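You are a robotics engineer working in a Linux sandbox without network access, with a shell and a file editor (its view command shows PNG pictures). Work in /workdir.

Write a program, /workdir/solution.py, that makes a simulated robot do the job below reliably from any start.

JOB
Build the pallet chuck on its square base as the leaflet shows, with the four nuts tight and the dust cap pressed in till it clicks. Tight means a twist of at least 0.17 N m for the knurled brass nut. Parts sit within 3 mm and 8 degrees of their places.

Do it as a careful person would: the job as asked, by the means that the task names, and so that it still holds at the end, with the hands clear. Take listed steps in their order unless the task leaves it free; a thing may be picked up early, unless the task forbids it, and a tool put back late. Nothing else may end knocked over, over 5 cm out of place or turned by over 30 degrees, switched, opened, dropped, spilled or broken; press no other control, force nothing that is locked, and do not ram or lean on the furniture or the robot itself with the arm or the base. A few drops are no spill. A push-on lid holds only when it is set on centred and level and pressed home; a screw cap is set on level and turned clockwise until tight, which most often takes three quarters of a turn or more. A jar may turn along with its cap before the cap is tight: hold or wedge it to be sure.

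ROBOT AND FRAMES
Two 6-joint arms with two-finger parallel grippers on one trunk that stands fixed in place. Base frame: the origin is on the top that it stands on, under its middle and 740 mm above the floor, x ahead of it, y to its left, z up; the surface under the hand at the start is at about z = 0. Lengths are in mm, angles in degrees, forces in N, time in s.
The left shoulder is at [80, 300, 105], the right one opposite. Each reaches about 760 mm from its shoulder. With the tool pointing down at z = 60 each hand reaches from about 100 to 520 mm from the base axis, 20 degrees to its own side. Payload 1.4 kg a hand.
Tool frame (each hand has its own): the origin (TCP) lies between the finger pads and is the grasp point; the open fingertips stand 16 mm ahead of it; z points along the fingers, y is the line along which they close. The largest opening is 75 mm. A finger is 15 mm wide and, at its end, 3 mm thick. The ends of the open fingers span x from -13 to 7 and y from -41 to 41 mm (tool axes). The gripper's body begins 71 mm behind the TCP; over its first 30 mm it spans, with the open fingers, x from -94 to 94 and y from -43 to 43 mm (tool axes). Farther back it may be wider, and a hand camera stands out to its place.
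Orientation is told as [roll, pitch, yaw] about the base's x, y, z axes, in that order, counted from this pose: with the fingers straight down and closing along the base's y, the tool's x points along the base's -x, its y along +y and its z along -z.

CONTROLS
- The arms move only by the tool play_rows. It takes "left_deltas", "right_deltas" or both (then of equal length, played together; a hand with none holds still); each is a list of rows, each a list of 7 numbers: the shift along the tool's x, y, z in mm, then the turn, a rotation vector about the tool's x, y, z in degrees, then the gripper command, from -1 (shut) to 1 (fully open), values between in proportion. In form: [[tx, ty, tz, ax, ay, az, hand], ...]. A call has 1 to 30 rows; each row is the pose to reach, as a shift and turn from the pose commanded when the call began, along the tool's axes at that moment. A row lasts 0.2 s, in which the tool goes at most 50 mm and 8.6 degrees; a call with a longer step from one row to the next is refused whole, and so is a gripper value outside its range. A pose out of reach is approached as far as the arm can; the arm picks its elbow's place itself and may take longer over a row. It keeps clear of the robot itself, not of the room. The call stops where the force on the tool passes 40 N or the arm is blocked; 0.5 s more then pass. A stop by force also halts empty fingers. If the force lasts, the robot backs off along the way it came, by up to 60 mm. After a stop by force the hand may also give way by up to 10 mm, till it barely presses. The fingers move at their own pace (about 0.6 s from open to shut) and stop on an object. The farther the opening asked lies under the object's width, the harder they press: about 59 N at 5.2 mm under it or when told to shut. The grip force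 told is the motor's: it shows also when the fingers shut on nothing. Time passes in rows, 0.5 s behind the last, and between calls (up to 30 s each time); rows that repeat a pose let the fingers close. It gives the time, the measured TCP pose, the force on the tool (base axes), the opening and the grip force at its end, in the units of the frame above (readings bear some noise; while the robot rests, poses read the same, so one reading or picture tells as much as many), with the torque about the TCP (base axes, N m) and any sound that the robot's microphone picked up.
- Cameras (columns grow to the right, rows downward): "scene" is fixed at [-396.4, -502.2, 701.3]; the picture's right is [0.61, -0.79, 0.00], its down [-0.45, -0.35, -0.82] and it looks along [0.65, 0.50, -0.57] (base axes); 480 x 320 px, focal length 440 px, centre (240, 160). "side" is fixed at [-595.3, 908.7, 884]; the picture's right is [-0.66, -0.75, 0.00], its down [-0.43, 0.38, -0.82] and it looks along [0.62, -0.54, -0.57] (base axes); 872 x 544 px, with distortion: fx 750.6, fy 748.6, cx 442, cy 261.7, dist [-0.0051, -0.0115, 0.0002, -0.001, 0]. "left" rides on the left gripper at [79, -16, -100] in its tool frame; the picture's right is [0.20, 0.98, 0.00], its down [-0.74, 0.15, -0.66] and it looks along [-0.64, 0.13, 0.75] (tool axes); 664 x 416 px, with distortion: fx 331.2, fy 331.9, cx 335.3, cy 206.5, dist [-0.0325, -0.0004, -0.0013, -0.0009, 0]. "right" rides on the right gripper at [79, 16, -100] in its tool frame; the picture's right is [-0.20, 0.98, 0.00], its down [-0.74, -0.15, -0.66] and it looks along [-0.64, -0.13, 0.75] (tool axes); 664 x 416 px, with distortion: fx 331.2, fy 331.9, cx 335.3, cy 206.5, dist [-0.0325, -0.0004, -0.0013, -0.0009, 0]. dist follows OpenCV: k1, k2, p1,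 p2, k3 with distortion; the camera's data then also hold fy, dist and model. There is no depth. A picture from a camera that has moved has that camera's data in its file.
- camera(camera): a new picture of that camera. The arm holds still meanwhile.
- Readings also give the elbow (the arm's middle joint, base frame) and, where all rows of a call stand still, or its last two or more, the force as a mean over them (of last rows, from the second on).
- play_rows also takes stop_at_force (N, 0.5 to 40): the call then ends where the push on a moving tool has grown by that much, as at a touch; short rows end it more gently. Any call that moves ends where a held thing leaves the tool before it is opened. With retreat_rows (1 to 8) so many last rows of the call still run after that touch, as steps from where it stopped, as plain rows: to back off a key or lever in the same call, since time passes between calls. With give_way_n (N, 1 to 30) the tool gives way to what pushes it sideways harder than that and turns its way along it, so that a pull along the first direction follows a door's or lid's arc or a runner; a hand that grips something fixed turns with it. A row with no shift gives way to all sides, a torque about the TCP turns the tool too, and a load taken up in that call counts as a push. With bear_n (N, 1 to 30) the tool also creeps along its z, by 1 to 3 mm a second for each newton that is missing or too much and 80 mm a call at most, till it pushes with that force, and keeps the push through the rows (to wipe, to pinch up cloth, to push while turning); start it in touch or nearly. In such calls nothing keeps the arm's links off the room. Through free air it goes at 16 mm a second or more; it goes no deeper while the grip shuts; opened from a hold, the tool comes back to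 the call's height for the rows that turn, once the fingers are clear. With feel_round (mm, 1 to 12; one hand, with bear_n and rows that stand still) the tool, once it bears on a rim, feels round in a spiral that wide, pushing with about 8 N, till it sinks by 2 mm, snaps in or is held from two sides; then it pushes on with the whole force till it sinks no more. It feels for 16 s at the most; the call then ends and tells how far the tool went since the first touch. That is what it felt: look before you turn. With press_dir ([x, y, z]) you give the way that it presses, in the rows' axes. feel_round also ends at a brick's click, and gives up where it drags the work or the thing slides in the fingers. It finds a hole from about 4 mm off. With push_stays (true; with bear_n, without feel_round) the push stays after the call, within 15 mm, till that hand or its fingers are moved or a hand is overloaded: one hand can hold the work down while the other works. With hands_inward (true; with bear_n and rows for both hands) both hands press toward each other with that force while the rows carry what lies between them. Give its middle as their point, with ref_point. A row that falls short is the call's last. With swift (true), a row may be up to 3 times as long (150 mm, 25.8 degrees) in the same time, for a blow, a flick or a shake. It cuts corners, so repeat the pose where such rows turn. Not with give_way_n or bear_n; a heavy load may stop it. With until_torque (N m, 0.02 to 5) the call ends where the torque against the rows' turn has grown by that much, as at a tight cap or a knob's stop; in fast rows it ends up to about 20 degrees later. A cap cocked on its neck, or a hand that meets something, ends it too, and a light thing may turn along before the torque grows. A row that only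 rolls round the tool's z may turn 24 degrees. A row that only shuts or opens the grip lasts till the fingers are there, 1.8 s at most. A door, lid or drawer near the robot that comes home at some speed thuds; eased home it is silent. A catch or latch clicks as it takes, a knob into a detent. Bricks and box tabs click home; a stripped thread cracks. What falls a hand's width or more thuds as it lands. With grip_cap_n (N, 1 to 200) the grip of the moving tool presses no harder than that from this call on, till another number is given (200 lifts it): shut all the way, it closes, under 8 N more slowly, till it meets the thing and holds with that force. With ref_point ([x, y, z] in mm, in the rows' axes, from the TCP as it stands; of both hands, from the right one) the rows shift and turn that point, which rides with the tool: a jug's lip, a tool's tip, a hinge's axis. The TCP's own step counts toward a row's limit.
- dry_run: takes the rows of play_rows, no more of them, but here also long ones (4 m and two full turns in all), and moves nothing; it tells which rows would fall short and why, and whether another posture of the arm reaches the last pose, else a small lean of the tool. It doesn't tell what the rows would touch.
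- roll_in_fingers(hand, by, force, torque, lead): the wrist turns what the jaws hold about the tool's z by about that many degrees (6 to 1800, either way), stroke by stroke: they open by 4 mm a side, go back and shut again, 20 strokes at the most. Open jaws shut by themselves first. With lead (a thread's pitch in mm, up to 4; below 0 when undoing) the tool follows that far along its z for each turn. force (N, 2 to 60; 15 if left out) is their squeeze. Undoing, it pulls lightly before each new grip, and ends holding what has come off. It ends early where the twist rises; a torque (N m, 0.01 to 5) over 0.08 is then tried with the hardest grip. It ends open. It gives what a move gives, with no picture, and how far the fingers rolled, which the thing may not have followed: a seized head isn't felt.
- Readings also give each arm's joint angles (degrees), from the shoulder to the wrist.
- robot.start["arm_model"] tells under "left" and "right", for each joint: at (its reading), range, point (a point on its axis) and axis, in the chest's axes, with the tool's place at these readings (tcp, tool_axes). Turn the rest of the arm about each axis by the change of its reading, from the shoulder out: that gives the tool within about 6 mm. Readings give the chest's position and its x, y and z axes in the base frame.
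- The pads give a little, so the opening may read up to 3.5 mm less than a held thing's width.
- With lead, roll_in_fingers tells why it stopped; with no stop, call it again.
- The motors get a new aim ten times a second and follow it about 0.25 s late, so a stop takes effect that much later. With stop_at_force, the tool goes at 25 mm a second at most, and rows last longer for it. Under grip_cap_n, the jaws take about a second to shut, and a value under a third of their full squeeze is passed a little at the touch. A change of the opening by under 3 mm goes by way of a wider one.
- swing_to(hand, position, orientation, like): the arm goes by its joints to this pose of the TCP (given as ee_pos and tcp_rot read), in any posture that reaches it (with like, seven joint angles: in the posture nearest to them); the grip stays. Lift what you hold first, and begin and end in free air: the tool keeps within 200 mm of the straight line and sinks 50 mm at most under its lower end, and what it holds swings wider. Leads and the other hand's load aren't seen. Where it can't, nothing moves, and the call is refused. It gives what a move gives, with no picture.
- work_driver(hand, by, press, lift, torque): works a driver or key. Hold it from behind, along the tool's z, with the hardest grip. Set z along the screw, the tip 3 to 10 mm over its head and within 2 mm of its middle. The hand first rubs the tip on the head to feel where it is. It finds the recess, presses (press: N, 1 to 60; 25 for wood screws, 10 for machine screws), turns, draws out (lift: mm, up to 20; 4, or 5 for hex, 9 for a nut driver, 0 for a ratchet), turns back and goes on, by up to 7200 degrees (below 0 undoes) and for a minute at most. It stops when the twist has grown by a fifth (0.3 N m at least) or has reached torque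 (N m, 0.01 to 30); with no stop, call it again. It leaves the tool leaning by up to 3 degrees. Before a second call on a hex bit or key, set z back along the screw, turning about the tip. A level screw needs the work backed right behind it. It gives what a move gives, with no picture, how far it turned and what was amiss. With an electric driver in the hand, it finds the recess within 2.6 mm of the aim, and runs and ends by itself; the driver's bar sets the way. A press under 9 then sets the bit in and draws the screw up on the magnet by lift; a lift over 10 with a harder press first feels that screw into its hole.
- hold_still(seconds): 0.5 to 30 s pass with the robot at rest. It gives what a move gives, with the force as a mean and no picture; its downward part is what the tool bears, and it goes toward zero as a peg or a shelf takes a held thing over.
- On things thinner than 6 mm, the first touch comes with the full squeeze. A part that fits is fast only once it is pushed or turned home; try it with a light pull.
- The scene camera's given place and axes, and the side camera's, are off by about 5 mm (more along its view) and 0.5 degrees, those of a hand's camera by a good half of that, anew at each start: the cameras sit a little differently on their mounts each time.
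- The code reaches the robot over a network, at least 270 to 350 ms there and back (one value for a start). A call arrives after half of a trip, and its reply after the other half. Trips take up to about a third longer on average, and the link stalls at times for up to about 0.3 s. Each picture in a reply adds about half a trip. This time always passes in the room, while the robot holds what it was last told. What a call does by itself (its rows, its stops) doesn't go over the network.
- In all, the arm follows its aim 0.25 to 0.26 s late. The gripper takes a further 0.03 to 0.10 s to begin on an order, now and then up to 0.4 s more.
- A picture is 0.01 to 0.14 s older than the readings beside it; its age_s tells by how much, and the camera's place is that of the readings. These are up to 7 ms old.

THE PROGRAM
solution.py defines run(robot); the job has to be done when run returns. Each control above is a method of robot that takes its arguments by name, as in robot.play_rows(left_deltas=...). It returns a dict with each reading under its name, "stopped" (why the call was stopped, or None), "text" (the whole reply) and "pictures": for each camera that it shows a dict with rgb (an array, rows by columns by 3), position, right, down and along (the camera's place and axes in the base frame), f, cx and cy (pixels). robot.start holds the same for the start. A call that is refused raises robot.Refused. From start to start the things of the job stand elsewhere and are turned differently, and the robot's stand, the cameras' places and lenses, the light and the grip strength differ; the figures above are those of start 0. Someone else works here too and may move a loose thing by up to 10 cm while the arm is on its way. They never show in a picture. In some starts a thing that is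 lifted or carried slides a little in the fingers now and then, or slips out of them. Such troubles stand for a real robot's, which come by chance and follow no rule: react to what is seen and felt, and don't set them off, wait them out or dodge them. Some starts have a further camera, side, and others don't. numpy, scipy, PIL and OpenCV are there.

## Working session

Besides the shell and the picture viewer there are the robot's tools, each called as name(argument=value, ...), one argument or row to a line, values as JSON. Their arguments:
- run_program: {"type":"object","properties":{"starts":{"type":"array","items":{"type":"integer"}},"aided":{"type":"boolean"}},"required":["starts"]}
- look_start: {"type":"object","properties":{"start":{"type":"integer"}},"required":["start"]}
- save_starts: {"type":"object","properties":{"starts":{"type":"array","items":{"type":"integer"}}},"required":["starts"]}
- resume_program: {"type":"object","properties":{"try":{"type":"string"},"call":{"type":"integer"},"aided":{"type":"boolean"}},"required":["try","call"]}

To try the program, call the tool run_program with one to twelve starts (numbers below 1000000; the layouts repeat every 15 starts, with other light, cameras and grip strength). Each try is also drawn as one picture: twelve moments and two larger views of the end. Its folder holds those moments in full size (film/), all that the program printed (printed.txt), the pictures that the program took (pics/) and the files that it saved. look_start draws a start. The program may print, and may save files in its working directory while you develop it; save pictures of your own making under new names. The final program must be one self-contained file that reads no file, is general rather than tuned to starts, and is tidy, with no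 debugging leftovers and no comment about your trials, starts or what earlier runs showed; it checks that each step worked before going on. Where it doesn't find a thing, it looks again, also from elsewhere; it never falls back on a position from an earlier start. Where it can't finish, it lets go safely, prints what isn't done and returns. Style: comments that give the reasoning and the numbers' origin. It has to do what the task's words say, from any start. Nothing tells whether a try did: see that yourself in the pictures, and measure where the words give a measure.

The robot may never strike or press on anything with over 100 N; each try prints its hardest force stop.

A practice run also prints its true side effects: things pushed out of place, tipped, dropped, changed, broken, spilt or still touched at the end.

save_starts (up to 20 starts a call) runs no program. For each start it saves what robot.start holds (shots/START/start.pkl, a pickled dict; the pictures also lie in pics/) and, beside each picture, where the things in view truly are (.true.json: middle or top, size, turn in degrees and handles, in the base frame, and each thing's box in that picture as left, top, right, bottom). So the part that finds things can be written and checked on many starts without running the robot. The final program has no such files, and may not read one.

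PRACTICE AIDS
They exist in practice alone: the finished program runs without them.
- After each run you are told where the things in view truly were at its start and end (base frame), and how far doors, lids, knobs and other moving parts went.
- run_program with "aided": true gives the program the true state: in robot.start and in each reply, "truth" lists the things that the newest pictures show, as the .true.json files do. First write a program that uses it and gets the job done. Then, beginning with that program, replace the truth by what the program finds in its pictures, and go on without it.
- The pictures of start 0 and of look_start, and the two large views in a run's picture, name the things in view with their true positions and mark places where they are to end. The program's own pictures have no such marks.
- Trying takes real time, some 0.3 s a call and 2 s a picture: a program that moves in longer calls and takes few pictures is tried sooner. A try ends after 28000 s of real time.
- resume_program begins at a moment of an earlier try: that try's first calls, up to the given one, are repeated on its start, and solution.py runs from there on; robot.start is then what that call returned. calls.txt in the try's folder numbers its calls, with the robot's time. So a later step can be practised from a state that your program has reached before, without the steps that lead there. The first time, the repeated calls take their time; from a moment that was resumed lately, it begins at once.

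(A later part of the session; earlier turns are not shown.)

run_program(
  starts=[102,103,104,105,106,107,108,109,110,111],
)

```text
start 102: the program ran to its end; ended at 1586 s after 883 calls; force stops 0; side effects: none; picture: runs/026_start102/film.png
truly, at the start (base frame, mm): square chuck base middle [204.0, 113.0, 41.0], turned -88.0 degrees; yellow die spring middle [390.0, 454.0, 13.0], turned 144.0 degrees; yellow die spring middle [102.0, 49.0, 13.0], turned 76.0 degrees; yellow die spring middle [311.0, 53.0, 13.0], turned -82.0 degrees; yellow die spring middle [73.0, -62.0, 13.0], turned -57.0 degrees; yellow die spring middle [122.0, 372.0, 13.0], turned 57.0 degrees; yellow die spring middle [264.0, 584.0, 13.0], turned -166.0 degrees; red seal middle [217.0, 454.0, 14.0], turned -83.0 degrees; chuck barrel middle [348.0, 259.0, 17.0], turned -109.0 degrees; steel piston middle [343.0, 390.0, 13.0], turned -91.0 degrees; brass ball cage middle [332.0, 140.0, 9.0], turned 44.0 degrees; teal chuck cover middle [319.0, -84.0, 13.0], turned -91.0 degrees; steel key block middle [239.0, -352.0, 14.0], turned 147.0 degrees; steel key block middle [218.0, -25.0, 14.0], turned -31.0 degrees; steel key block middle [208.0, -273.0, 14.0], turned 62.0 degrees; steel key block middle [398.0, -310.0, 14.0], turned -153.0 degrees
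truly, at the end (base frame, mm): square chuck base middle [204.0, 113.0, 41.0], turned -88.0 degrees; yellow die spring middle [192.0, 101.0, 35.0], turned 68.0 degrees; yellow die spring middle [191.0, 123.0, 35.0], turned 92.0 degrees; yellow die spring middle [210.0, 135.0, 35.0], turned -77.0 degrees; yellow die spring middle [230.0, 103.0, 35.0], turned 12.0 degrees; yellow die spring middle [229.0, 125.0, 35.0], turned 136.0 degrees; red seal middle [211.0, 113.0, 24.0], turned -176.0 degrees; chuck barrel middle [211.0, 113.0, 43.0], turned -152.0 degrees; steel piston middle [211.0, 113.0, 59.0], turned -145.0 degrees; teal chuck cover middle [210.0, 112.0, 72.0], turned -88.0 degrees; steel key block middle [165.0, 111.0, 77.0], turned -178.0 degrees; steel key block middle [212.0, 68.0, 77.0], turned -88.0 degrees; steel key block middle [209.0, 157.0, 77.0], turned 92.0 degrees; steel key block middle [256.0, 114.0, 77.0], turned -178.0 degrees; knurled brass nut middle [161.0, 59.0, 77.0], turned 3.0 degrees; knurled brass nut middle [157.0, 163.0, 77.0], turned 33.0 degrees
Trying again: the barrel is not where it was.
The chuck is built.

start 103: the program ran to its end; ended at 1663 s after 884 calls; force stops 0; side effects: none; picture: runs/026_start103/film.png
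truly, at the start (base frame, mm): square chuck base middle [327.0, 11.0, 41.0], turned -85.0 degrees; yellow die spring middle [217.0, -49.0, 13.0], turned -166.0 degrees; yellow die spring middle [282.0, -173.0, 13.0], turned -56.0 degrees; yellow die spring middle [173.0, 60.0, 13.0], turned 109.0 degrees; yellow die spring middle [510.0, 387.0, 13.0], turned 2.0 degrees; yellow die spring middle [175.0, 139.0, 13.0], turned 91.0 degrees; yellow die spring middle [495.0, 104.0, 13.0], turned 66.0 degrees; red seal middle [234.0, 309.0, 14.0], turned -87.0 degrees; chuck barrel middle [401.0, 162.0, 17.0], turned 175.0 degrees; steel piston middle [253.0, 440.0, 13.0], turned 171.0 degrees; brass ball cage middle [510.0, 269.0, 9.0], turned -163.0 degrees; teal chuck cover middle [403.0, -165.0, 13.0], turned -54.0 degrees; steel key block middle [610.0, -361.0, 14.0], turned -25.0 degrees; steel key block middle [473.0, -30.0, 14.0], turned -22.0 degrees; steel key block middle [435.0, -428.0, 14.0], turned -79.0 degrees; steel key block middle [568.0, -242.0, 14.0], turned -134.0 degrees
truly, at the end (base frame, mm): square chuck base middle [327.0, 11.0, 41.0], turned -85.0 degrees; yellow die spring middle [354.0, 2.0, 35.0], turned 141.0 degrees; yellow die spring middle [336.0, -10.0, 34.0], turned -34.0 degrees; yellow die spring middle [332.0, 34.0, 35.0], turned 141.0 degrees; yellow die spring middle [352.0, 24.0, 35.0], turned -83.0 degrees; yellow die spring middle [314.0, 22.0, 35.0], turned 94.0 degrees; yellow die spring middle [315.0, 0.0, 35.0], turned 131.0 degrees; red seal middle [334.0, 12.0, 24.0], turned 169.0 degrees; chuck barrel middle [334.0, 12.0, 43.0], turned 150.0 degrees; steel piston middle [334.0, 11.0, 59.0], turned 32.0 degrees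; brass ball cage middle [334.0, 12.0, 66.0], turned -174.0 degrees; teal chuck cover middle [334.0, 11.0, 72.0], turned 5.0 degrees; steel key block middle [338.0, -34.0, 77.0], turned 94.0 degrees; steel key block middle [330.0, 57.0, 77.0], turned -86.0 degrees; steel key block middle [289.0, 8.0, 77.0], turned 5.0 degrees; steel key block middle [379.0, 15.0, 77.0], turned -175.0 degrees
Trying again: the seal does not show in its place.
Trying again: the fingers missed the seal.
The chuck is built.

start 104: the program ran to its end; ended at 1745 s after 1028 calls; force stops 0; side effects: none; picture: runs/026_start104/film.png
truly, at the start (base frame, mm): square chuck base middle [341.0, -56.0, 41.0], turned -88.0 degrees; yellow die spring middle [169.0, 126.0, 13.0], turned -2.0 degrees; yellow die spring middle [484.0, -59.0, 13.0], turned -76.0 degrees; yellow die spring middle [150.0, 47.0, 13.0], turned -27.0 degrees; yellow die spring middle [182.0, -118.0, 13.0], turned -151.0 degrees; yellow die spring middle [157.0, -67.0, 13.0], turned 23.0 degrees; yellow die spring middle [211.0, -19.0, 13.0], turned 55.0 degrees; red seal middle [216.0, 297.0, 14.0], turned -94.0 degrees; chuck barrel middle [410.0, 103.0, 17.0], turned -61.0 degrees; steel piston middle [431.0, 297.0, 13.0], turned -84.0 degrees; brass ball cage middle [448.0, 399.0, 9.0], turned 108.0 degrees; teal chuck cover middle [387.0, -230.0, 13.0], turned -102.0 degrees; steel key block middle [559.0, -460.0, 14.0], turned 80.0 degrees; steel key block middle [133.0, -345.0, 14.0], turned 83.0 degrees; steel key block middle [234.0, -364.0, 14.0], turned -59.0 degrees; steel key block middle [378.0, -486.0, 14.0], turned 69.0 degrees
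truly, at the end (base frame, mm): square chuck base middle [341.0, -56.0, 41.0], turned -88.0 degrees; yellow die spring middle [347.0, -34.0, 35.0], turned 15.0 degrees; yellow die spring middle [366.0, -44.0, 35.0], turned 2.0 degrees; yellow die spring middle [367.0, -66.0, 35.0], turned -70.0 degrees; yellow die spring middle [329.0, -67.0, 35.0], turned -162.0 degrees; yellow die spring middle [348.0, -78.0, 35.0], turned 10.0 degrees; yellow die spring middle [328.0, -45.0, 35.0], turned 14.0 degrees; red seal middle [348.0, -56.0, 24.0], turned 176.0 degrees; chuck barrel middle [348.0, -55.0, 43.0], turned -76.0 degrees; steel piston middle [348.0, -56.0, 59.0], turned -125.0 degrees; brass ball cage middle [347.0, -56.0, 66.0], turned 52.0 degrees; teal chuck cover middle [348.0, -55.0, 72.0], turned -89.0 degrees; steel key block middle [346.0, -10.0, 77.0], turned 91.0 degrees; steel key block middle [393.0, -54.0, 77.0], turned -178.0 degrees; steel key block middle [303.0, -56.0, 77.0], turned 1.0 degrees; steel key block middle [349.0, -100.0, 77.0], turned -89.0 degrees
The chuck is built.

start 105: the program ran to its end; ended at 1517 s after 858 calls; force stops 0; side effects: none; picture: runs/026_start105/film.png
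truly, at the start (base frame, mm): square chuck base middle [332.0, 98.0, 41.0], turned -91.0 degrees; yellow die spring middle [188.0, 47.0, 13.0], turned -55.0 degrees; yellow die spring middle [77.0, 147.0, 13.0], turned -102.0 degrees; yellow die spring middle [117.0, 111.0, 13.0], turned -55.0 degrees; yellow die spring middle [359.0, 386.0, 13.0], turned -73.0 degrees; yellow die spring middle [470.0, 451.0, 13.0], turned -109.0 degrees; yellow die spring middle [455.0, 87.0, 13.0], turned -1.0 degrees; red seal middle [181.0, 436.0, 14.0], turned -92.0 degrees; chuck barrel middle [433.0, 233.0, 17.0], turned -95.0 degrees; steel piston middle [468.0, 378.0, 13.0], turned -98.0 degrees; brass ball cage middle [402.0, 556.0, 9.0], turned -68.0 degrees; teal chuck cover middle [422.0, -79.0, 13.0], turned -96.0 degrees; steel key block middle [144.0, 4.0, 14.0], turned 21.0 degrees; steel key block middle [229.0, -130.0, 14.0], turned -128.0 degrees; steel key block middle [181.0, -208.0, 14.0], turned 63.0 degrees; steel key block middle [305.0, -119.0, 14.0], turned 90.0 degrees
truly, at the end (base frame, mm): square chuck base middle [332.0, 98.0, 41.0], turned -92.0 degrees; yellow die spring middle [319.0, 87.0, 35.0], turned -56.0 degrees; yellow die spring middle [319.0, 109.0, 35.0], turned -72.0 degrees; yellow die spring middle [339.0, 120.0, 35.0], turned -28.0 degrees; yellow die spring middle [338.0, 76.0, 34.0], turned -173.0 degrees; yellow die spring middle [357.0, 86.0, 34.0], turned 88.0 degrees; red seal middle [339.0, 98.0, 24.0], turned 153.0 degrees; chuck barrel middle [339.0, 97.0, 43.0], turned -156.0 degrees; steel piston middle [339.0, 97.0, 59.0], turned -141.0 degrees; brass ball cage middle [339.0, 97.0, 66.0], turned -136.0 degrees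; teal chuck cover middle [339.0, 97.0, 72.0], turned -92.0 degrees; steel key block middle [338.0, 52.0, 77.0], turned -91.0 degrees; steel key block middle [294.0, 99.0, 77.0], turned -1.0 degrees; steel key block middle [340.0, 142.0, 77.0], turned 89.0 degrees; steel key block middle [384.0, 96.0, 77.0], turned 178.0 degrees; knurled brass nut middle [389.0, 44.0, 77.0], turned -78.0 degrees
Trying again: the dust cap is not where it was.
The chuck is built.

start 106: the program ran to its end; ended at 1749 s after 926 calls; force stops 0; side effects: none; picture: runs/026_start106/film.png
truly, at the start (base frame, mm): square chuck base middle [343.0, 50.0, 41.0], turned -90.0 degrees; yellow die spring middle [397.0, 155.0, 13.0], turned 163.0 degrees; yellow die spring middle [191.0, 302.0, 13.0], turned 164.0 degrees; yellow die spring middle [205.0, 61.0, 13.0], turned -20.0 degrees; yellow die spring middle [191.0, 101.0, 13.0], turned 168.0 degrees; yellow die spring middle [354.0, 425.0, 13.0], turned -21.0 degrees; red seal middle [248.0, 397.0, 14.0], turned -92.0 degrees; chuck barrel middle [395.0, 254.0, 17.0], turned 3.0 degrees; steel piston middle [558.0, 360.0, 13.0], turned -177.0 degrees; brass ball cage middle [444.0, 418.0, 9.0], turned -27.0 degrees; teal chuck cover middle [427.0, -117.0, 13.0], turned -91.0 degrees; steel key block middle [241.0, -229.0, 14.0], turned 172.0 degrees; steel key block middle [167.0, -292.0, 14.0], turned 133.0 degrees; steel key block middle [154.0, -164.0, 14.0], turned -79.0 degrees; steel key block middle [171.0, 1.0, 14.0], turned 32.0 degrees; knurled brass nut middle [221.0, -90.0, 7.0], turned -31.0 degrees
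truly, at the end (base frame, mm): square chuck base middle [344.0, 50.0, 41.0], turned -90.0 degrees; yellow die spring middle [350.0, 28.0, 35.0], turned 165.0 degrees; yellow die spring middle [331.0, 61.0, 35.0], turned 89.0 degrees; yellow die spring middle [331.0, 39.0, 35.0], turned -18.0 degrees; yellow die spring middle [350.0, 72.0, 35.0], turned -176.0 degrees; yellow die spring middle [369.0, 61.0, 34.0], turned -94.0 degrees; red seal middle [350.0, 50.0, 24.0], turned -162.0 degrees; chuck barrel middle [350.0, 51.0, 43.0], turned -67.0 degrees; steel piston middle [351.0, 50.0, 59.0], turned 129.0 degrees; brass ball cage middle [351.0, 50.0, 66.0], turned -101.0 degrees; teal chuck cover middle [350.0, 50.0, 72.0], turned -90.0 degrees; steel key block middle [350.0, 5.0, 77.0], turned -90.0 degrees; steel key block middle [395.0, 50.0, 77.0], turned 0.0 degrees; steel key block middle [305.0, 49.0, 77.0], turned 179.0 degrees; steel key block middle [350.0, 95.0, 77.0], turned 91.0 degrees; knurled brass nut middle [298.0, -2.0, 77.0], turned -70.0 degrees
Trying again: the right arm stopped: stopped in row 8 (right hand): the held thing left the tool; the commanded pose is now the measured one.
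Trying again: the key block does not show in its place.
The chuck is built.

start 107: the program ran to its end; ended at 1794 s after 1003 calls; force stops 0; side effects: none; picture: runs/026_start107/film.png
truly, at the start (base frame, mm): square chuck base middle [309.0, 73.0, 41.0], turned -87.0 degrees; yellow die spring middle [334.0, 530.0, 13.0], turned -168.0 degrees; yellow die spring middle [253.0, 403.0, 13.0], turned -15.0 degrees; yellow die spring middle [254.0, -170.0, 13.0], turned 127.0 degrees; yellow die spring middle [203.0, 347.0, 13.0], turned 149.0 degrees; yellow die spring middle [207.0, 78.0, 13.0], turned 115.0 degrees; yellow die spring middle [247.0, -58.0, 13.0], turned 145.0 degrees; red seal middle [348.0, 402.0, 14.0], turned -87.0 degrees; chuck barrel middle [412.0, 259.0, 17.0], turned -158.0 degrees; steel piston middle [476.0, 403.0, 13.0], turned -138.0 degrees; brass ball cage middle [179.0, 256.0, 9.0], turned -31.0 degrees; teal chuck cover middle [423.0, -118.0, 13.0], turned 88.0 degrees; steel key block middle [450.0, -19.0, 14.0], turned 128.0 degrees; steel key block middle [315.0, -30.0, 14.0], turned 149.0 degrees; steel key block middle [304.0, -99.0, 14.0], turned 39.0 degrees; steel key block middle [308.0, -344.0, 14.0], turned -66.0 degrees
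truly, at the end (base frame, mm): square chuck base middle [309.0, 73.0, 41.0], turned -87.0 degrees; yellow die spring middle [334.0, 86.0, 34.0], turned 147.0 degrees; yellow die spring middle [314.0, 96.0, 35.0], turned -84.0 degrees; yellow die spring middle [335.0, 64.0, 35.0], turned 116.0 degrees; yellow die spring middle [296.0, 84.0, 35.0], turned 61.0 degrees; yellow die spring middle [297.0, 62.0, 35.0], turned 119.0 degrees; yellow die spring middle [317.0, 52.0, 35.0], turned 177.0 degrees; red seal middle [316.0, 74.0, 24.0], turned -145.0 degrees; chuck barrel middle [316.0, 74.0, 43.0], turned 168.0 degrees; steel piston middle [316.0, 74.0, 59.0], turned -149.0 degrees; brass ball cage middle [316.0, 75.0, 66.0], turned -91.0 degrees; teal chuck cover middle [316.0, 74.0, 72.0], turned -177.0 degrees; steel key block middle [360.0, 77.0, 77.0], turned -178.0 degrees; steel key block middle [313.0, 119.0, 77.0], turned 93.0 degrees; steel key block middle [318.0, 29.0, 77.0], turned 93.0 degrees; steel key block middle [270.0, 71.0, 77.0], turned 3.0 degrees
Trying again: the cover is not where it was.
Trying again: the left arm has no clear way.
Trying again: the left arm has no clear way.
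The chuck is built.

start 108: the program ran to its end; ended at 1832 s after 1002 calls; force stops 0; side effects: none; picture: runs/026_start108/film.png
truly, at the start (base frame, mm): square chuck base middle [274.0, -49.0, 41.0], turned 89.0 degrees; yellow die spring middle [158.0, 39.0, 13.0], turned 137.0 degrees; yellow die spring middle [330.0, 90.0, 13.0], turned -135.0 degrees; yellow die spring middle [433.0, 35.0, 13.0], turned 99.0 degrees; yellow die spring middle [291.0, 42.0, 13.0], turned -135.0 degrees; yellow die spring middle [381.0, -14.0, 13.0], turned 23.0 degrees; yellow die spring middle [417.0, -54.0, 13.0], turned -116.0 degrees; red seal middle [238.0, 280.0, 14.0], turned -114.0 degrees; chuck barrel middle [486.0, 321.0, 17.0], turned 174.0 degrees; steel piston middle [446.0, 109.0, 13.0], turned -75.0 degrees; brass ball cage middle [384.0, 290.0, 9.0], turned -69.0 degrees; teal chuck cover middle [443.0, -175.0, 13.0], turned 90.0 degrees; steel key block middle [265.0, -245.0, 14.0], turned 24.0 degrees; steel key block middle [278.0, -330.0, 14.0], turned 75.0 degrees; steel key block middle [340.0, -496.0, 14.0], turned 44.0 degrees; steel key block middle [470.0, -425.0, 14.0], turned 77.0 degrees
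truly, at the end (base frame, mm): square chuck base middle [274.0, -49.0, 41.0], turned 89.0 degrees; yellow die spring middle [249.0, -60.0, 35.0], turned 105.0 degrees; yellow die spring middle [268.0, -27.0, 34.0], turned -150.0 degrees; yellow die spring middle [249.0, -38.0, 35.0], turned 69.0 degrees; yellow die spring middle [287.0, -60.0, 35.0], turned -166.0 degrees; yellow die spring middle [268.0, -71.0, 35.0], turned 24.0 degrees; yellow die spring middle [287.0, -38.0, 34.0], turned -176.0 degrees; red seal middle [268.0, -49.0, 24.0], turned -148.0 degrees; chuck barrel middle [268.0, -49.0, 43.0], turned 96.0 degrees; steel piston middle [268.0, -49.0, 59.0], turned -84.0 degrees; brass ball cage middle [269.0, -49.0, 66.0], turned -142.0 degrees; teal chuck cover middle [268.0, -49.0, 72.0], turned 90.0 degrees; steel key block middle [268.0, -4.0, 77.0], turned 89.0 degrees; steel key block middle [313.0, -49.0, 77.0], turned -1.0 degrees; steel key block middle [223.0, -49.0, 77.0], turned 179.0 degrees; steel key block middle [268.0, -94.0, 77.0], turned -91.0 degrees
Trying again: the left arm stopped: stopped in row 7 (left hand): the held thing left the tool; the commanded pose is now the measured one.
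Trying again: the right arm stopped: stopped in row 10 (right hand): the held thing left the tool; the commanded pose is now the measured one.
Trying again: the right arm stopped: stopped in row 7 (right hand): the held thing left the tool; the commanded pose is now the measured one.
The chuck is built.

start 109: the program ran to its end; ended at 1790 s after 1013 calls; force stops 0; side effects: none; picture: runs/026_start109/film.png
truly, at the start (base frame, mm): square chuck base middle [347.0, 25.0, 41.0], turned -91.0 degrees; yellow die spring middle [189.0, 153.0, 13.0], turned 38.0 degrees; yellow die spring middle [204.0, 29.0, 13.0], turned -113.0 degrees; yellow die spring middle [457.0, 304.0, 13.0], turned 96.0 degrees; yellow die spring middle [231.0, 118.0, 13.0], turned 79.0 degrees; yellow die spring middle [318.0, 319.0, 13.0], turned -42.0 degrees; yellow die spring middle [456.0, 127.0, 13.0], turned 16.0 degrees; red seal middle [224.0, 389.0, 14.0], turned -91.0 degrees; chuck barrel middle [424.0, 211.0, 17.0], turned -16.0 degrees; steel piston middle [239.0, 512.0, 13.0], turned 56.0 degrees; brass ball cage middle [400.0, 502.0, 9.0], turned -68.0 degrees; teal chuck cover middle [408.0, -132.0, 13.0], turned -89.0 degrees; steel key block middle [621.0, -305.0, 14.0], turned -30.0 degrees; steel key block middle [476.0, -327.0, 14.0], turned -72.0 degrees; steel key block middle [218.0, -251.0, 14.0], turned 65.0 degrees; steel key block middle [294.0, -154.0, 14.0], turned -28.0 degrees
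truly, at the end (base frame, mm): square chuck base middle [347.0, 25.0, 41.0], turned -91.0 degrees; yellow die spring middle [335.0, 37.0, 35.0], turned 35.0 degrees; yellow die spring middle [373.0, 36.0, 35.0], turned -56.0 degrees; yellow die spring middle [353.0, 3.0, 34.0], turned -8.0 degrees; yellow die spring middle [354.0, 47.0, 35.0], turned 73.0 degrees; yellow die spring middle [334.0, 14.0, 35.0], turned -104.0 degrees; yellow die spring middle [372.0, 13.0, 34.0], turned 31.0 degrees; chuck barrel middle [353.0, 24.0, 43.0], turned -52.0 degrees; steel piston middle [353.0, 24.0, 59.0], turned -122.0 degrees; brass ball cage middle [353.0, 24.0, 66.0], turned -151.0 degrees; teal chuck cover middle [354.0, 25.0, 72.0], turned -91.0 degrees; steel key block middle [399.0, 24.0, 77.0], turned 179.0 degrees; steel key block middle [355.0, 70.0, 77.0], turned 89.0 degrees; steel key block middle [353.0, -20.0, 77.0], turned 89.0 degrees; steel key block middle [308.0, 26.0, 77.0], turned -1.0 degrees; knurled brass nut middle [407.0, 75.0, 77.0], turned 71.0 degrees
Trying again: the cover is not where it was.
The chuck is built.

start 110: the program ran to its end; ended at 1596 s after 884 calls; force stops 0; side effects: none; picture: runs/026_start110/film.png
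truly, at the start (base frame, mm): square chuck base middle [318.0, 128.0, 41.0], turned 3.0 degrees; yellow die spring middle [259.0, 414.0, 13.0], turned 156.0 degrees; yellow die spring middle [417.0, 130.0, 13.0], turned 34.0 degrees; yellow die spring middle [138.0, 224.0, 13.0], turned 75.0 degrees; yellow die spring middle [367.0, 348.0, 13.0], turned -162.0 degrees; yellow die spring middle [189.0, 333.0, 13.0], turned 20.0 degrees; yellow die spring middle [486.0, 405.0, 13.0], turned 135.0 degrees; red seal middle [378.0, 487.0, 14.0], turned -58.0 degrees; chuck barrel middle [386.0, 271.0, 17.0], turned -89.0 degrees; steel piston middle [580.0, 430.0, 13.0], turned 106.0 degrees; brass ball cage middle [162.0, 424.0, 9.0], turned 163.0 degrees; teal chuck cover middle [373.0, -44.0, 13.0], turned -172.0 degrees; steel key block middle [218.0, -122.0, 14.0], turned -137.0 degrees; steel key block middle [539.0, -141.0, 14.0], turned 50.0 degrees; steel key block middle [219.0, 151.0, 14.0], turned 38.0 degrees; knurled brass nut middle [308.0, -344.0, 7.0], turned -49.0 degrees
truly, at the end (base frame, mm): square chuck base middle [318.0, 127.0, 41.0], turned 3.0 degrees; yellow die spring middle [295.0, 133.0, 34.0], turned 98.0 degrees; yellow die spring middle [307.0, 114.0, 35.0], turned 9.0 degrees; yellow die spring middle [330.0, 116.0, 35.0], turned -13.0 degrees; yellow die spring middle [306.0, 153.0, 34.0], turned -52.0 degrees; yellow die spring middle [339.0, 135.0, 35.0], turned 20.0 degrees; red seal middle [317.0, 134.0, 24.0], turned -135.0 degrees; chuck barrel middle [317.0, 134.0, 43.0], turned -102.0 degrees; steel piston middle [317.0, 134.0, 59.0], turned 3.0 degrees; brass ball cage middle [317.0, 134.0, 66.0], turned 54.0 degrees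; teal chuck cover middle [318.0, 133.0, 72.0], turned -177.0 degrees; steel key block middle [363.0, 135.0, 77.0], turned 3.0 degrees; steel key block middle [273.0, 131.0, 77.0], turned 3.0 degrees; steel key block middle [316.0, 178.0, 77.0], turned -87.0 degrees; steel key block middle [320.0, 88.0, 77.0], turned -87.0 degrees; knurled brass nut middle [372.0, 85.0, 77.0], turned -27.0 degrees
The chuck is built.

start 111: the program ran to its end; ended at 1829 s after 977 calls; force stops 0; side effects: none; picture: runs/026_start111/film.png
truly, at the start (base frame, mm): square chuck base middle [262.0, 91.0, 41.0], turned 10.0 degrees; yellow die spring middle [295.0, 544.0, 13.0], turned -172.0 degrees; yellow die spring middle [388.0, 140.0, 13.0], turned -101.0 degrees; yellow die spring middle [485.0, 127.0, 13.0], turned 132.0 degrees; yellow die spring middle [455.0, 7.0, 13.0], turned 139.0 degrees; yellow die spring middle [347.0, 290.0, 13.0], turned -7.0 degrees; yellow die spring middle [214.0, 299.0, 13.0], turned 121.0 degrees; red seal middle [199.0, 434.0, 14.0], turned -91.0 degrees; chuck barrel middle [438.0, 309.0, 17.0], turned 154.0 degrees; steel piston middle [507.0, 522.0, 13.0], turned -24.0 degrees; brass ball cage middle [396.0, 510.0, 9.0], turned -75.0 degrees; teal chuck cover middle [325.0, -87.0, 13.0], turned -102.0 degrees; steel key block middle [220.0, -147.0, 14.0], turned 74.0 degrees; steel key block middle [424.0, -75.0, 14.0], turned -91.0 degrees; steel key block middle [131.0, -229.0, 14.0], turned 133.0 degrees; steel key block middle [160.0, -176.0, 14.0], turned 34.0 degrees
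truly, at the end (base frame, mm): square chuck base middle [262.0, 90.0, 41.0], turned 10.0 degrees; yellow die spring middle [269.0, 118.0, 35.0], turned 123.0 degrees; yellow die spring middle [253.0, 77.0, 35.0], turned -120.0 degrees; yellow die spring middle [283.0, 101.0, 35.0], turned -170.0 degrees; yellow die spring middle [275.0, 80.0, 34.0], turned 164.0 degrees; yellow die spring middle [239.0, 93.0, 35.0], turned -43.0 degrees; yellow die spring middle [247.0, 114.0, 35.0], turned 56.0 degrees; red seal middle [261.0, 96.0, 24.0], turned -171.0 degrees; chuck barrel middle [261.0, 96.0, 43.0], turned 122.0 degrees; steel piston middle [262.0, 96.0, 59.0], turned 159.0 degrees; brass ball cage middle [262.0, 97.0, 66.0], turned -163.0 degrees; teal chuck cover middle [261.0, 96.0, 72.0], turned -80.0 degrees; steel key block middle [269.0, 52.0, 77.0], turned 100.0 degrees; steel key block middle [217.0, 88.0, 77.0], turned -170.0 degrees; steel key block middle [305.0, 104.0, 77.0], turned -170.0 degrees; steel key block middle [253.0, 141.0, 77.0], turned 100.0 degrees
Trying again: the nut does not go in.
The chuck is built.
```

```bash
cd /workdir && export OMP_NUM_THREADS=1 OPENBLAS_NUM_THREADS=1 && cat tmp/ends.py | cut -c1-220; cat tmp/p.py | cut -c1-220; python tmp/ends.py 026 2>&1 | tail -3; tail -4 runs/026_start102/calls.txt | cut -c1-300; find runs/026_start102 -maxdepth 1 | head
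```

```text
exec(open('dev/lib.py').read())
ims=[]
for d in sorted(glob.glob(f'runs/{sys.argv[1]}_*')):
    f=sorted(glob.glob(d+'/film/*'))[-1];im=cv2.imread(f)[...,::-1]
    b=cv2.GaussianBlur(np.float32(im),(0,0),1);o=(b[...,0]>1.6*b[...,1])&(b[...,1]>1.3*b[...,2])&(b[...,0]>120)
    y,x=np.unravel_index(cv2.GaussianBlur(np.float32(o),(0,0),6).argmax(),o.shape);x=np.clip(x,60,580);y=np.clip(y+15,60,340)
    c=cv2.resize(im[y-60:y+60,x-60:x+60],None,fx=3,fy=3,interpolation=cv2.INTER_CUBIC).copy();cv2.putText(c,d.split('start')[1],(5,20),0,.7,(0,255,0),2);ims.append(c)
mont(ims,4)
"""python tmp/p.py cols scale RUN:call[-call] ..."""
exec(open('dev/lib.py').read())
ims=[]
for a in sys.argv[3:]:
    run,r=a.split(':');num=lambda f:int(re.findall(r'(\d+)[_.]',os.path.basename(f))[0])
    calls=[int(l.split()[0]) for l in open(f'runs/{run}/calls.txt') if l.split()[-1]=='camera']
    fs=sorted([f for f in glob.glob(f'runs/{run}/pics/*.png') if num(f)>0],key=num)
    sel=list(zip(fs,calls))[-int(r[4:] or 1):] if r.startswith('last') else [(f,c) for f,c in zip(fs,calls) if int(r.split('-')[0])<=c<=int(r.split('-')[-1])]
    for f,c in sel:
        im=cv2.imread(f)[::-1,::-1,::-1];s=float(sys.argv[2]);im=cv2.resize(im,None,fx=s,fy=s,interpolation=cv2.INTER_AREA);cv2.putText(im,f'{run.split("start")[1]}:{c}',(5,20),0,.6,(0,255,0),2);ims.append(im)
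mont(ims,int(sys.argv[1]))
880 1578.0 s play_rows
881 1579.6 s play_rows
882 1584.0 s play_rows
883 1585.5 s play_rows
runs/026_start102
runs/026_start102/film
runs/026_start102/calls.txt
runs/026_start102/solution.py
runs/026_start102/printed.txt
runs/026_start102/pics
runs/026_start102/film.png
```

View /workdir/runs/026_start108/film.png

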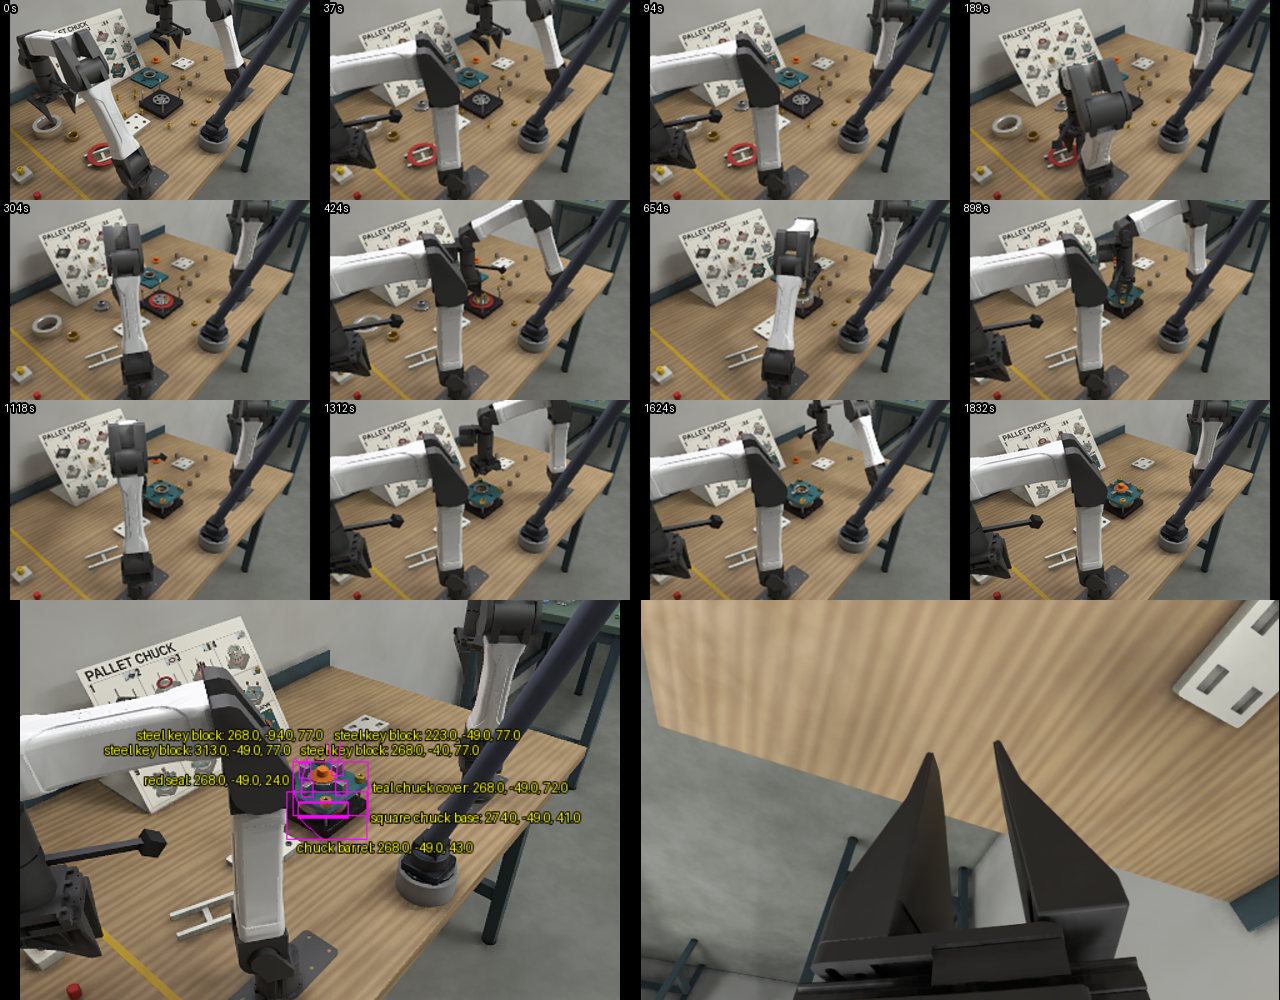

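```bash
cd /workdir && export OMP_NUM_THREADS=1 OPENBLAS_NUM_THREADS=1 && cp tmp/m.png tmp/ends26.png && python tmp/p.py 3 0.9 $(for s in 102 103 104 105 106 107 108 109 110 111; do echo 026_start$s:last; done) && cp tmp/m.png tmp/last26.png
```

```text
(no output)
```

View /workdir/tmp/ends26.png

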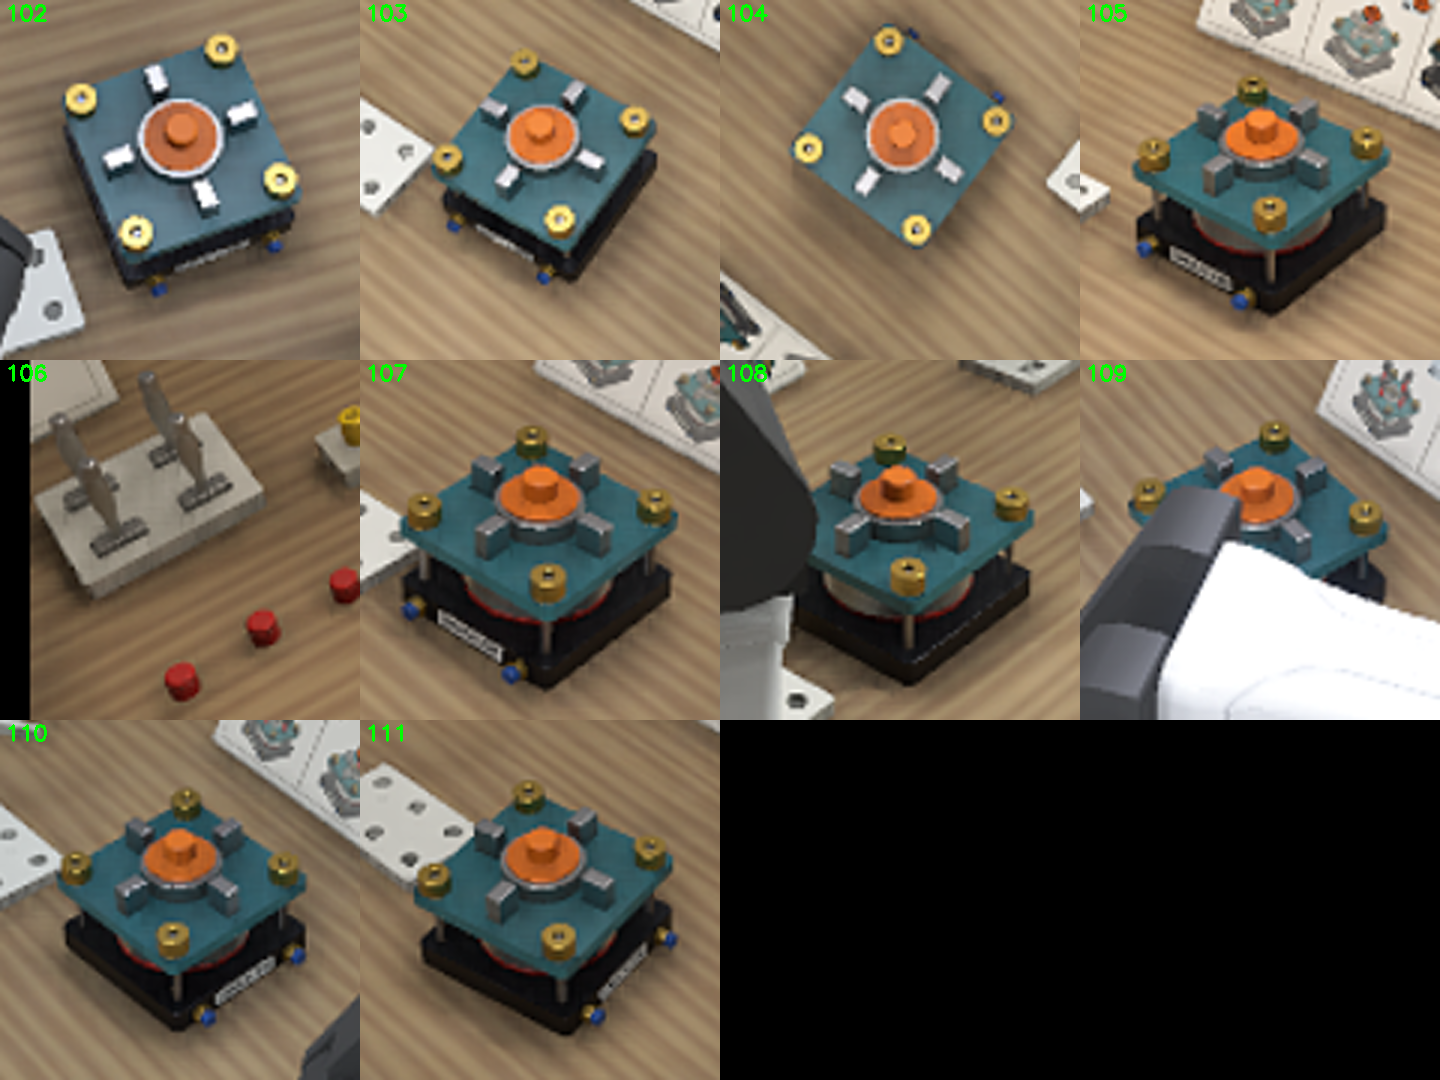

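View /workdir/tmp/last26.png

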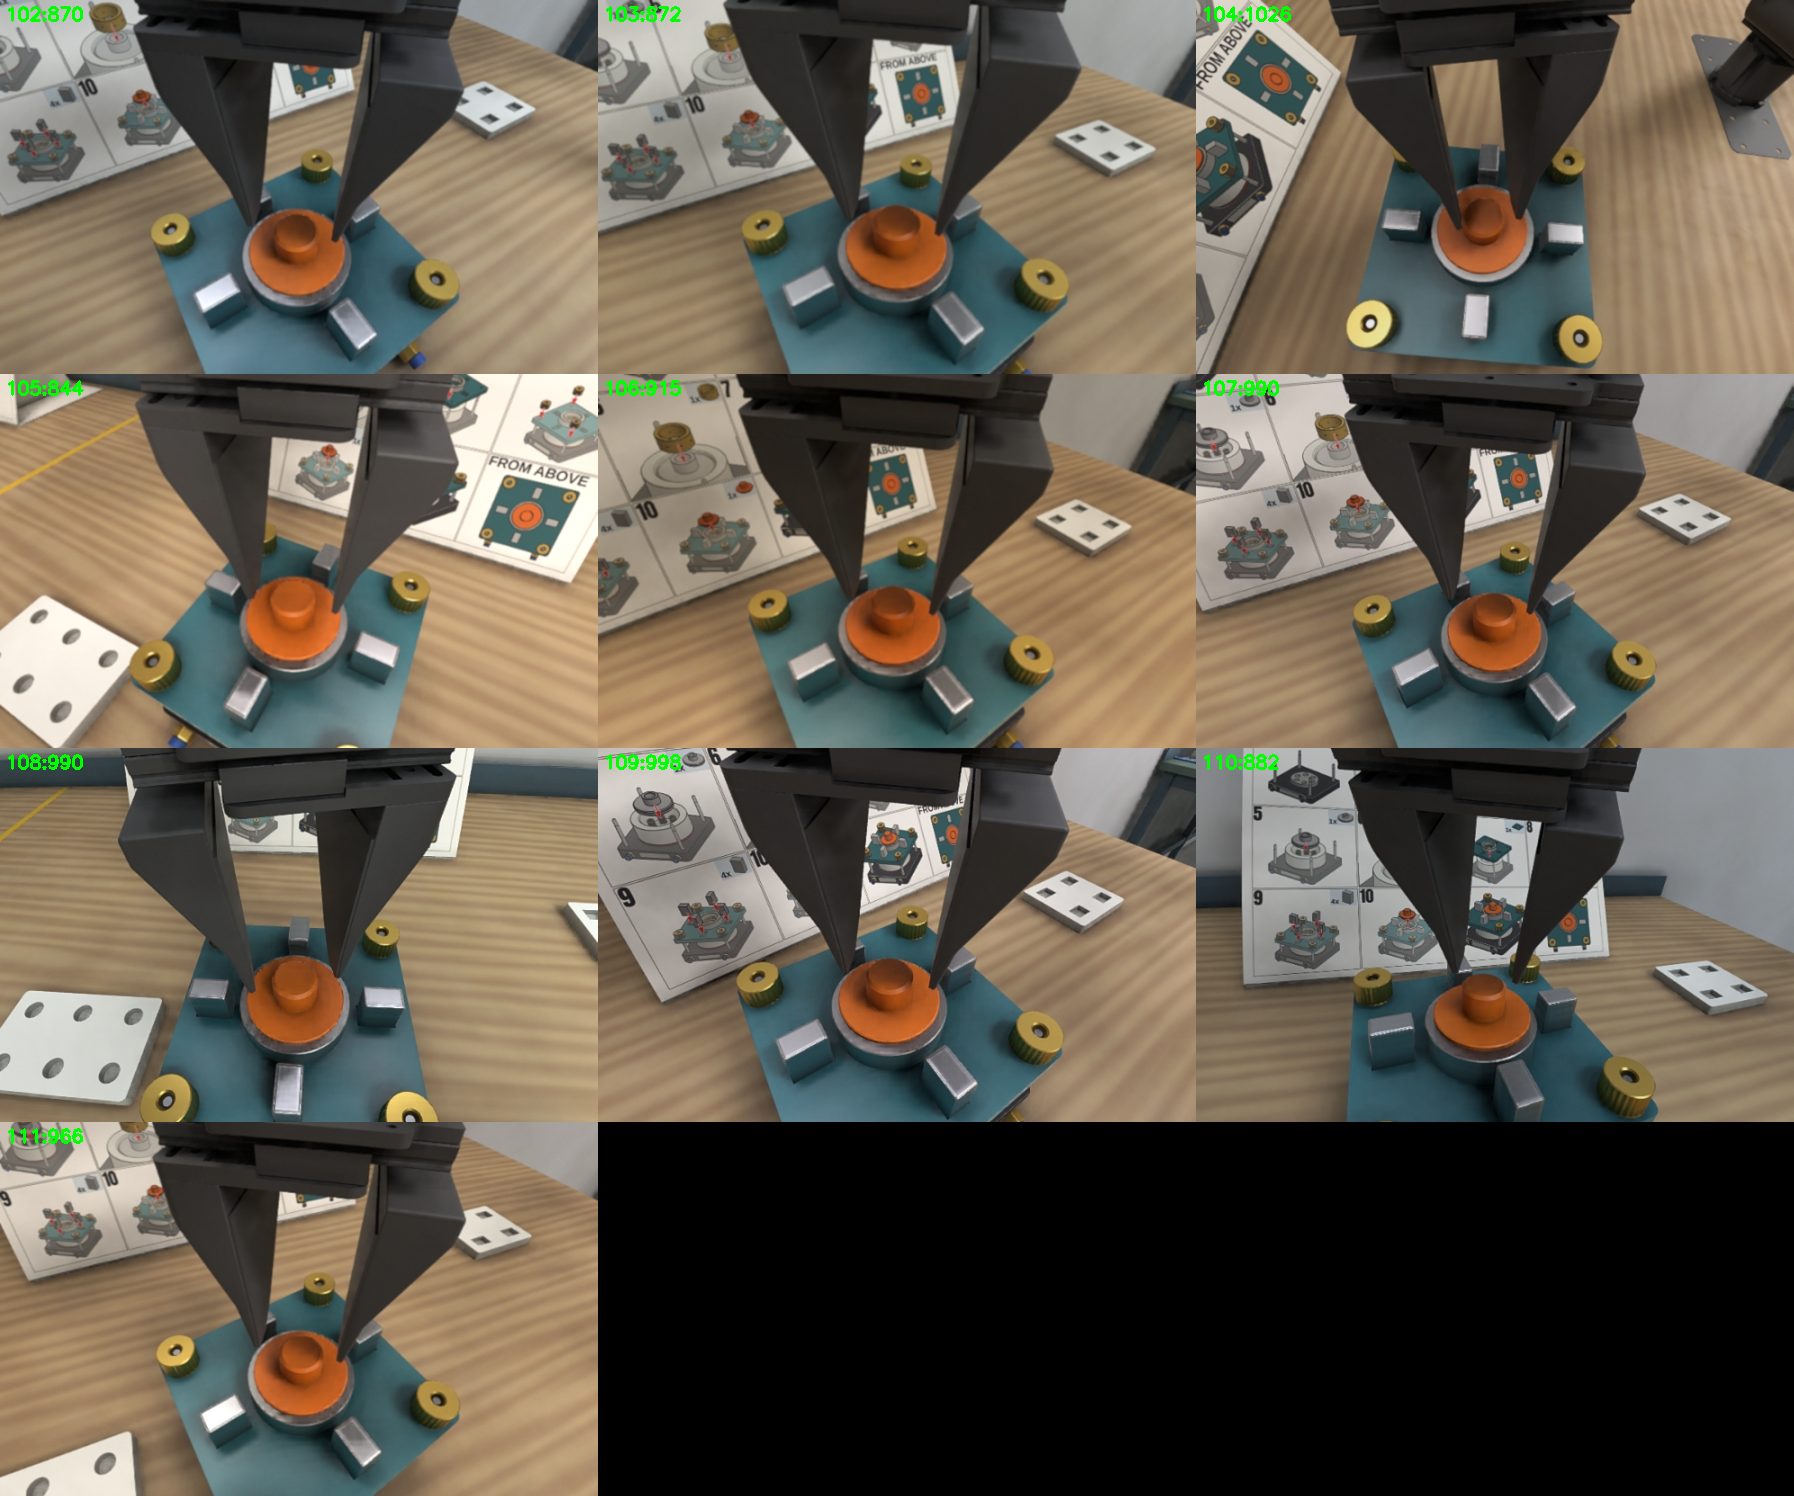

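```bash
cd /workdir && export OMP_NUM_THREADS=1 OPENBLAS_NUM_THREADS=1 && grep camera runs/026_start103/calls.txt | sed -n 24,50p | awk '{printf "%s(%s) ",$1,$2}'; python tmp/p.py 4 0.75 026_start103:62-135
```

```text
50(103.1) 52(106.4) 54(110.3) 56(143.6) 58(145.7) 62(151.4) 64(156.8) 68(162.1) 75(171.2) 78(175.3) 80(179.0) 82(182.2) 85(207.1) 87(209.1) 95(228.2) 97(231.9) 99(235.7) 101(242.5) 103(244.4) 107(250.3) 109(254.2) 112(257.4) 123(271.9) 125(277.9) 127(279.9) 131(285.8) 133(289.8) 
```

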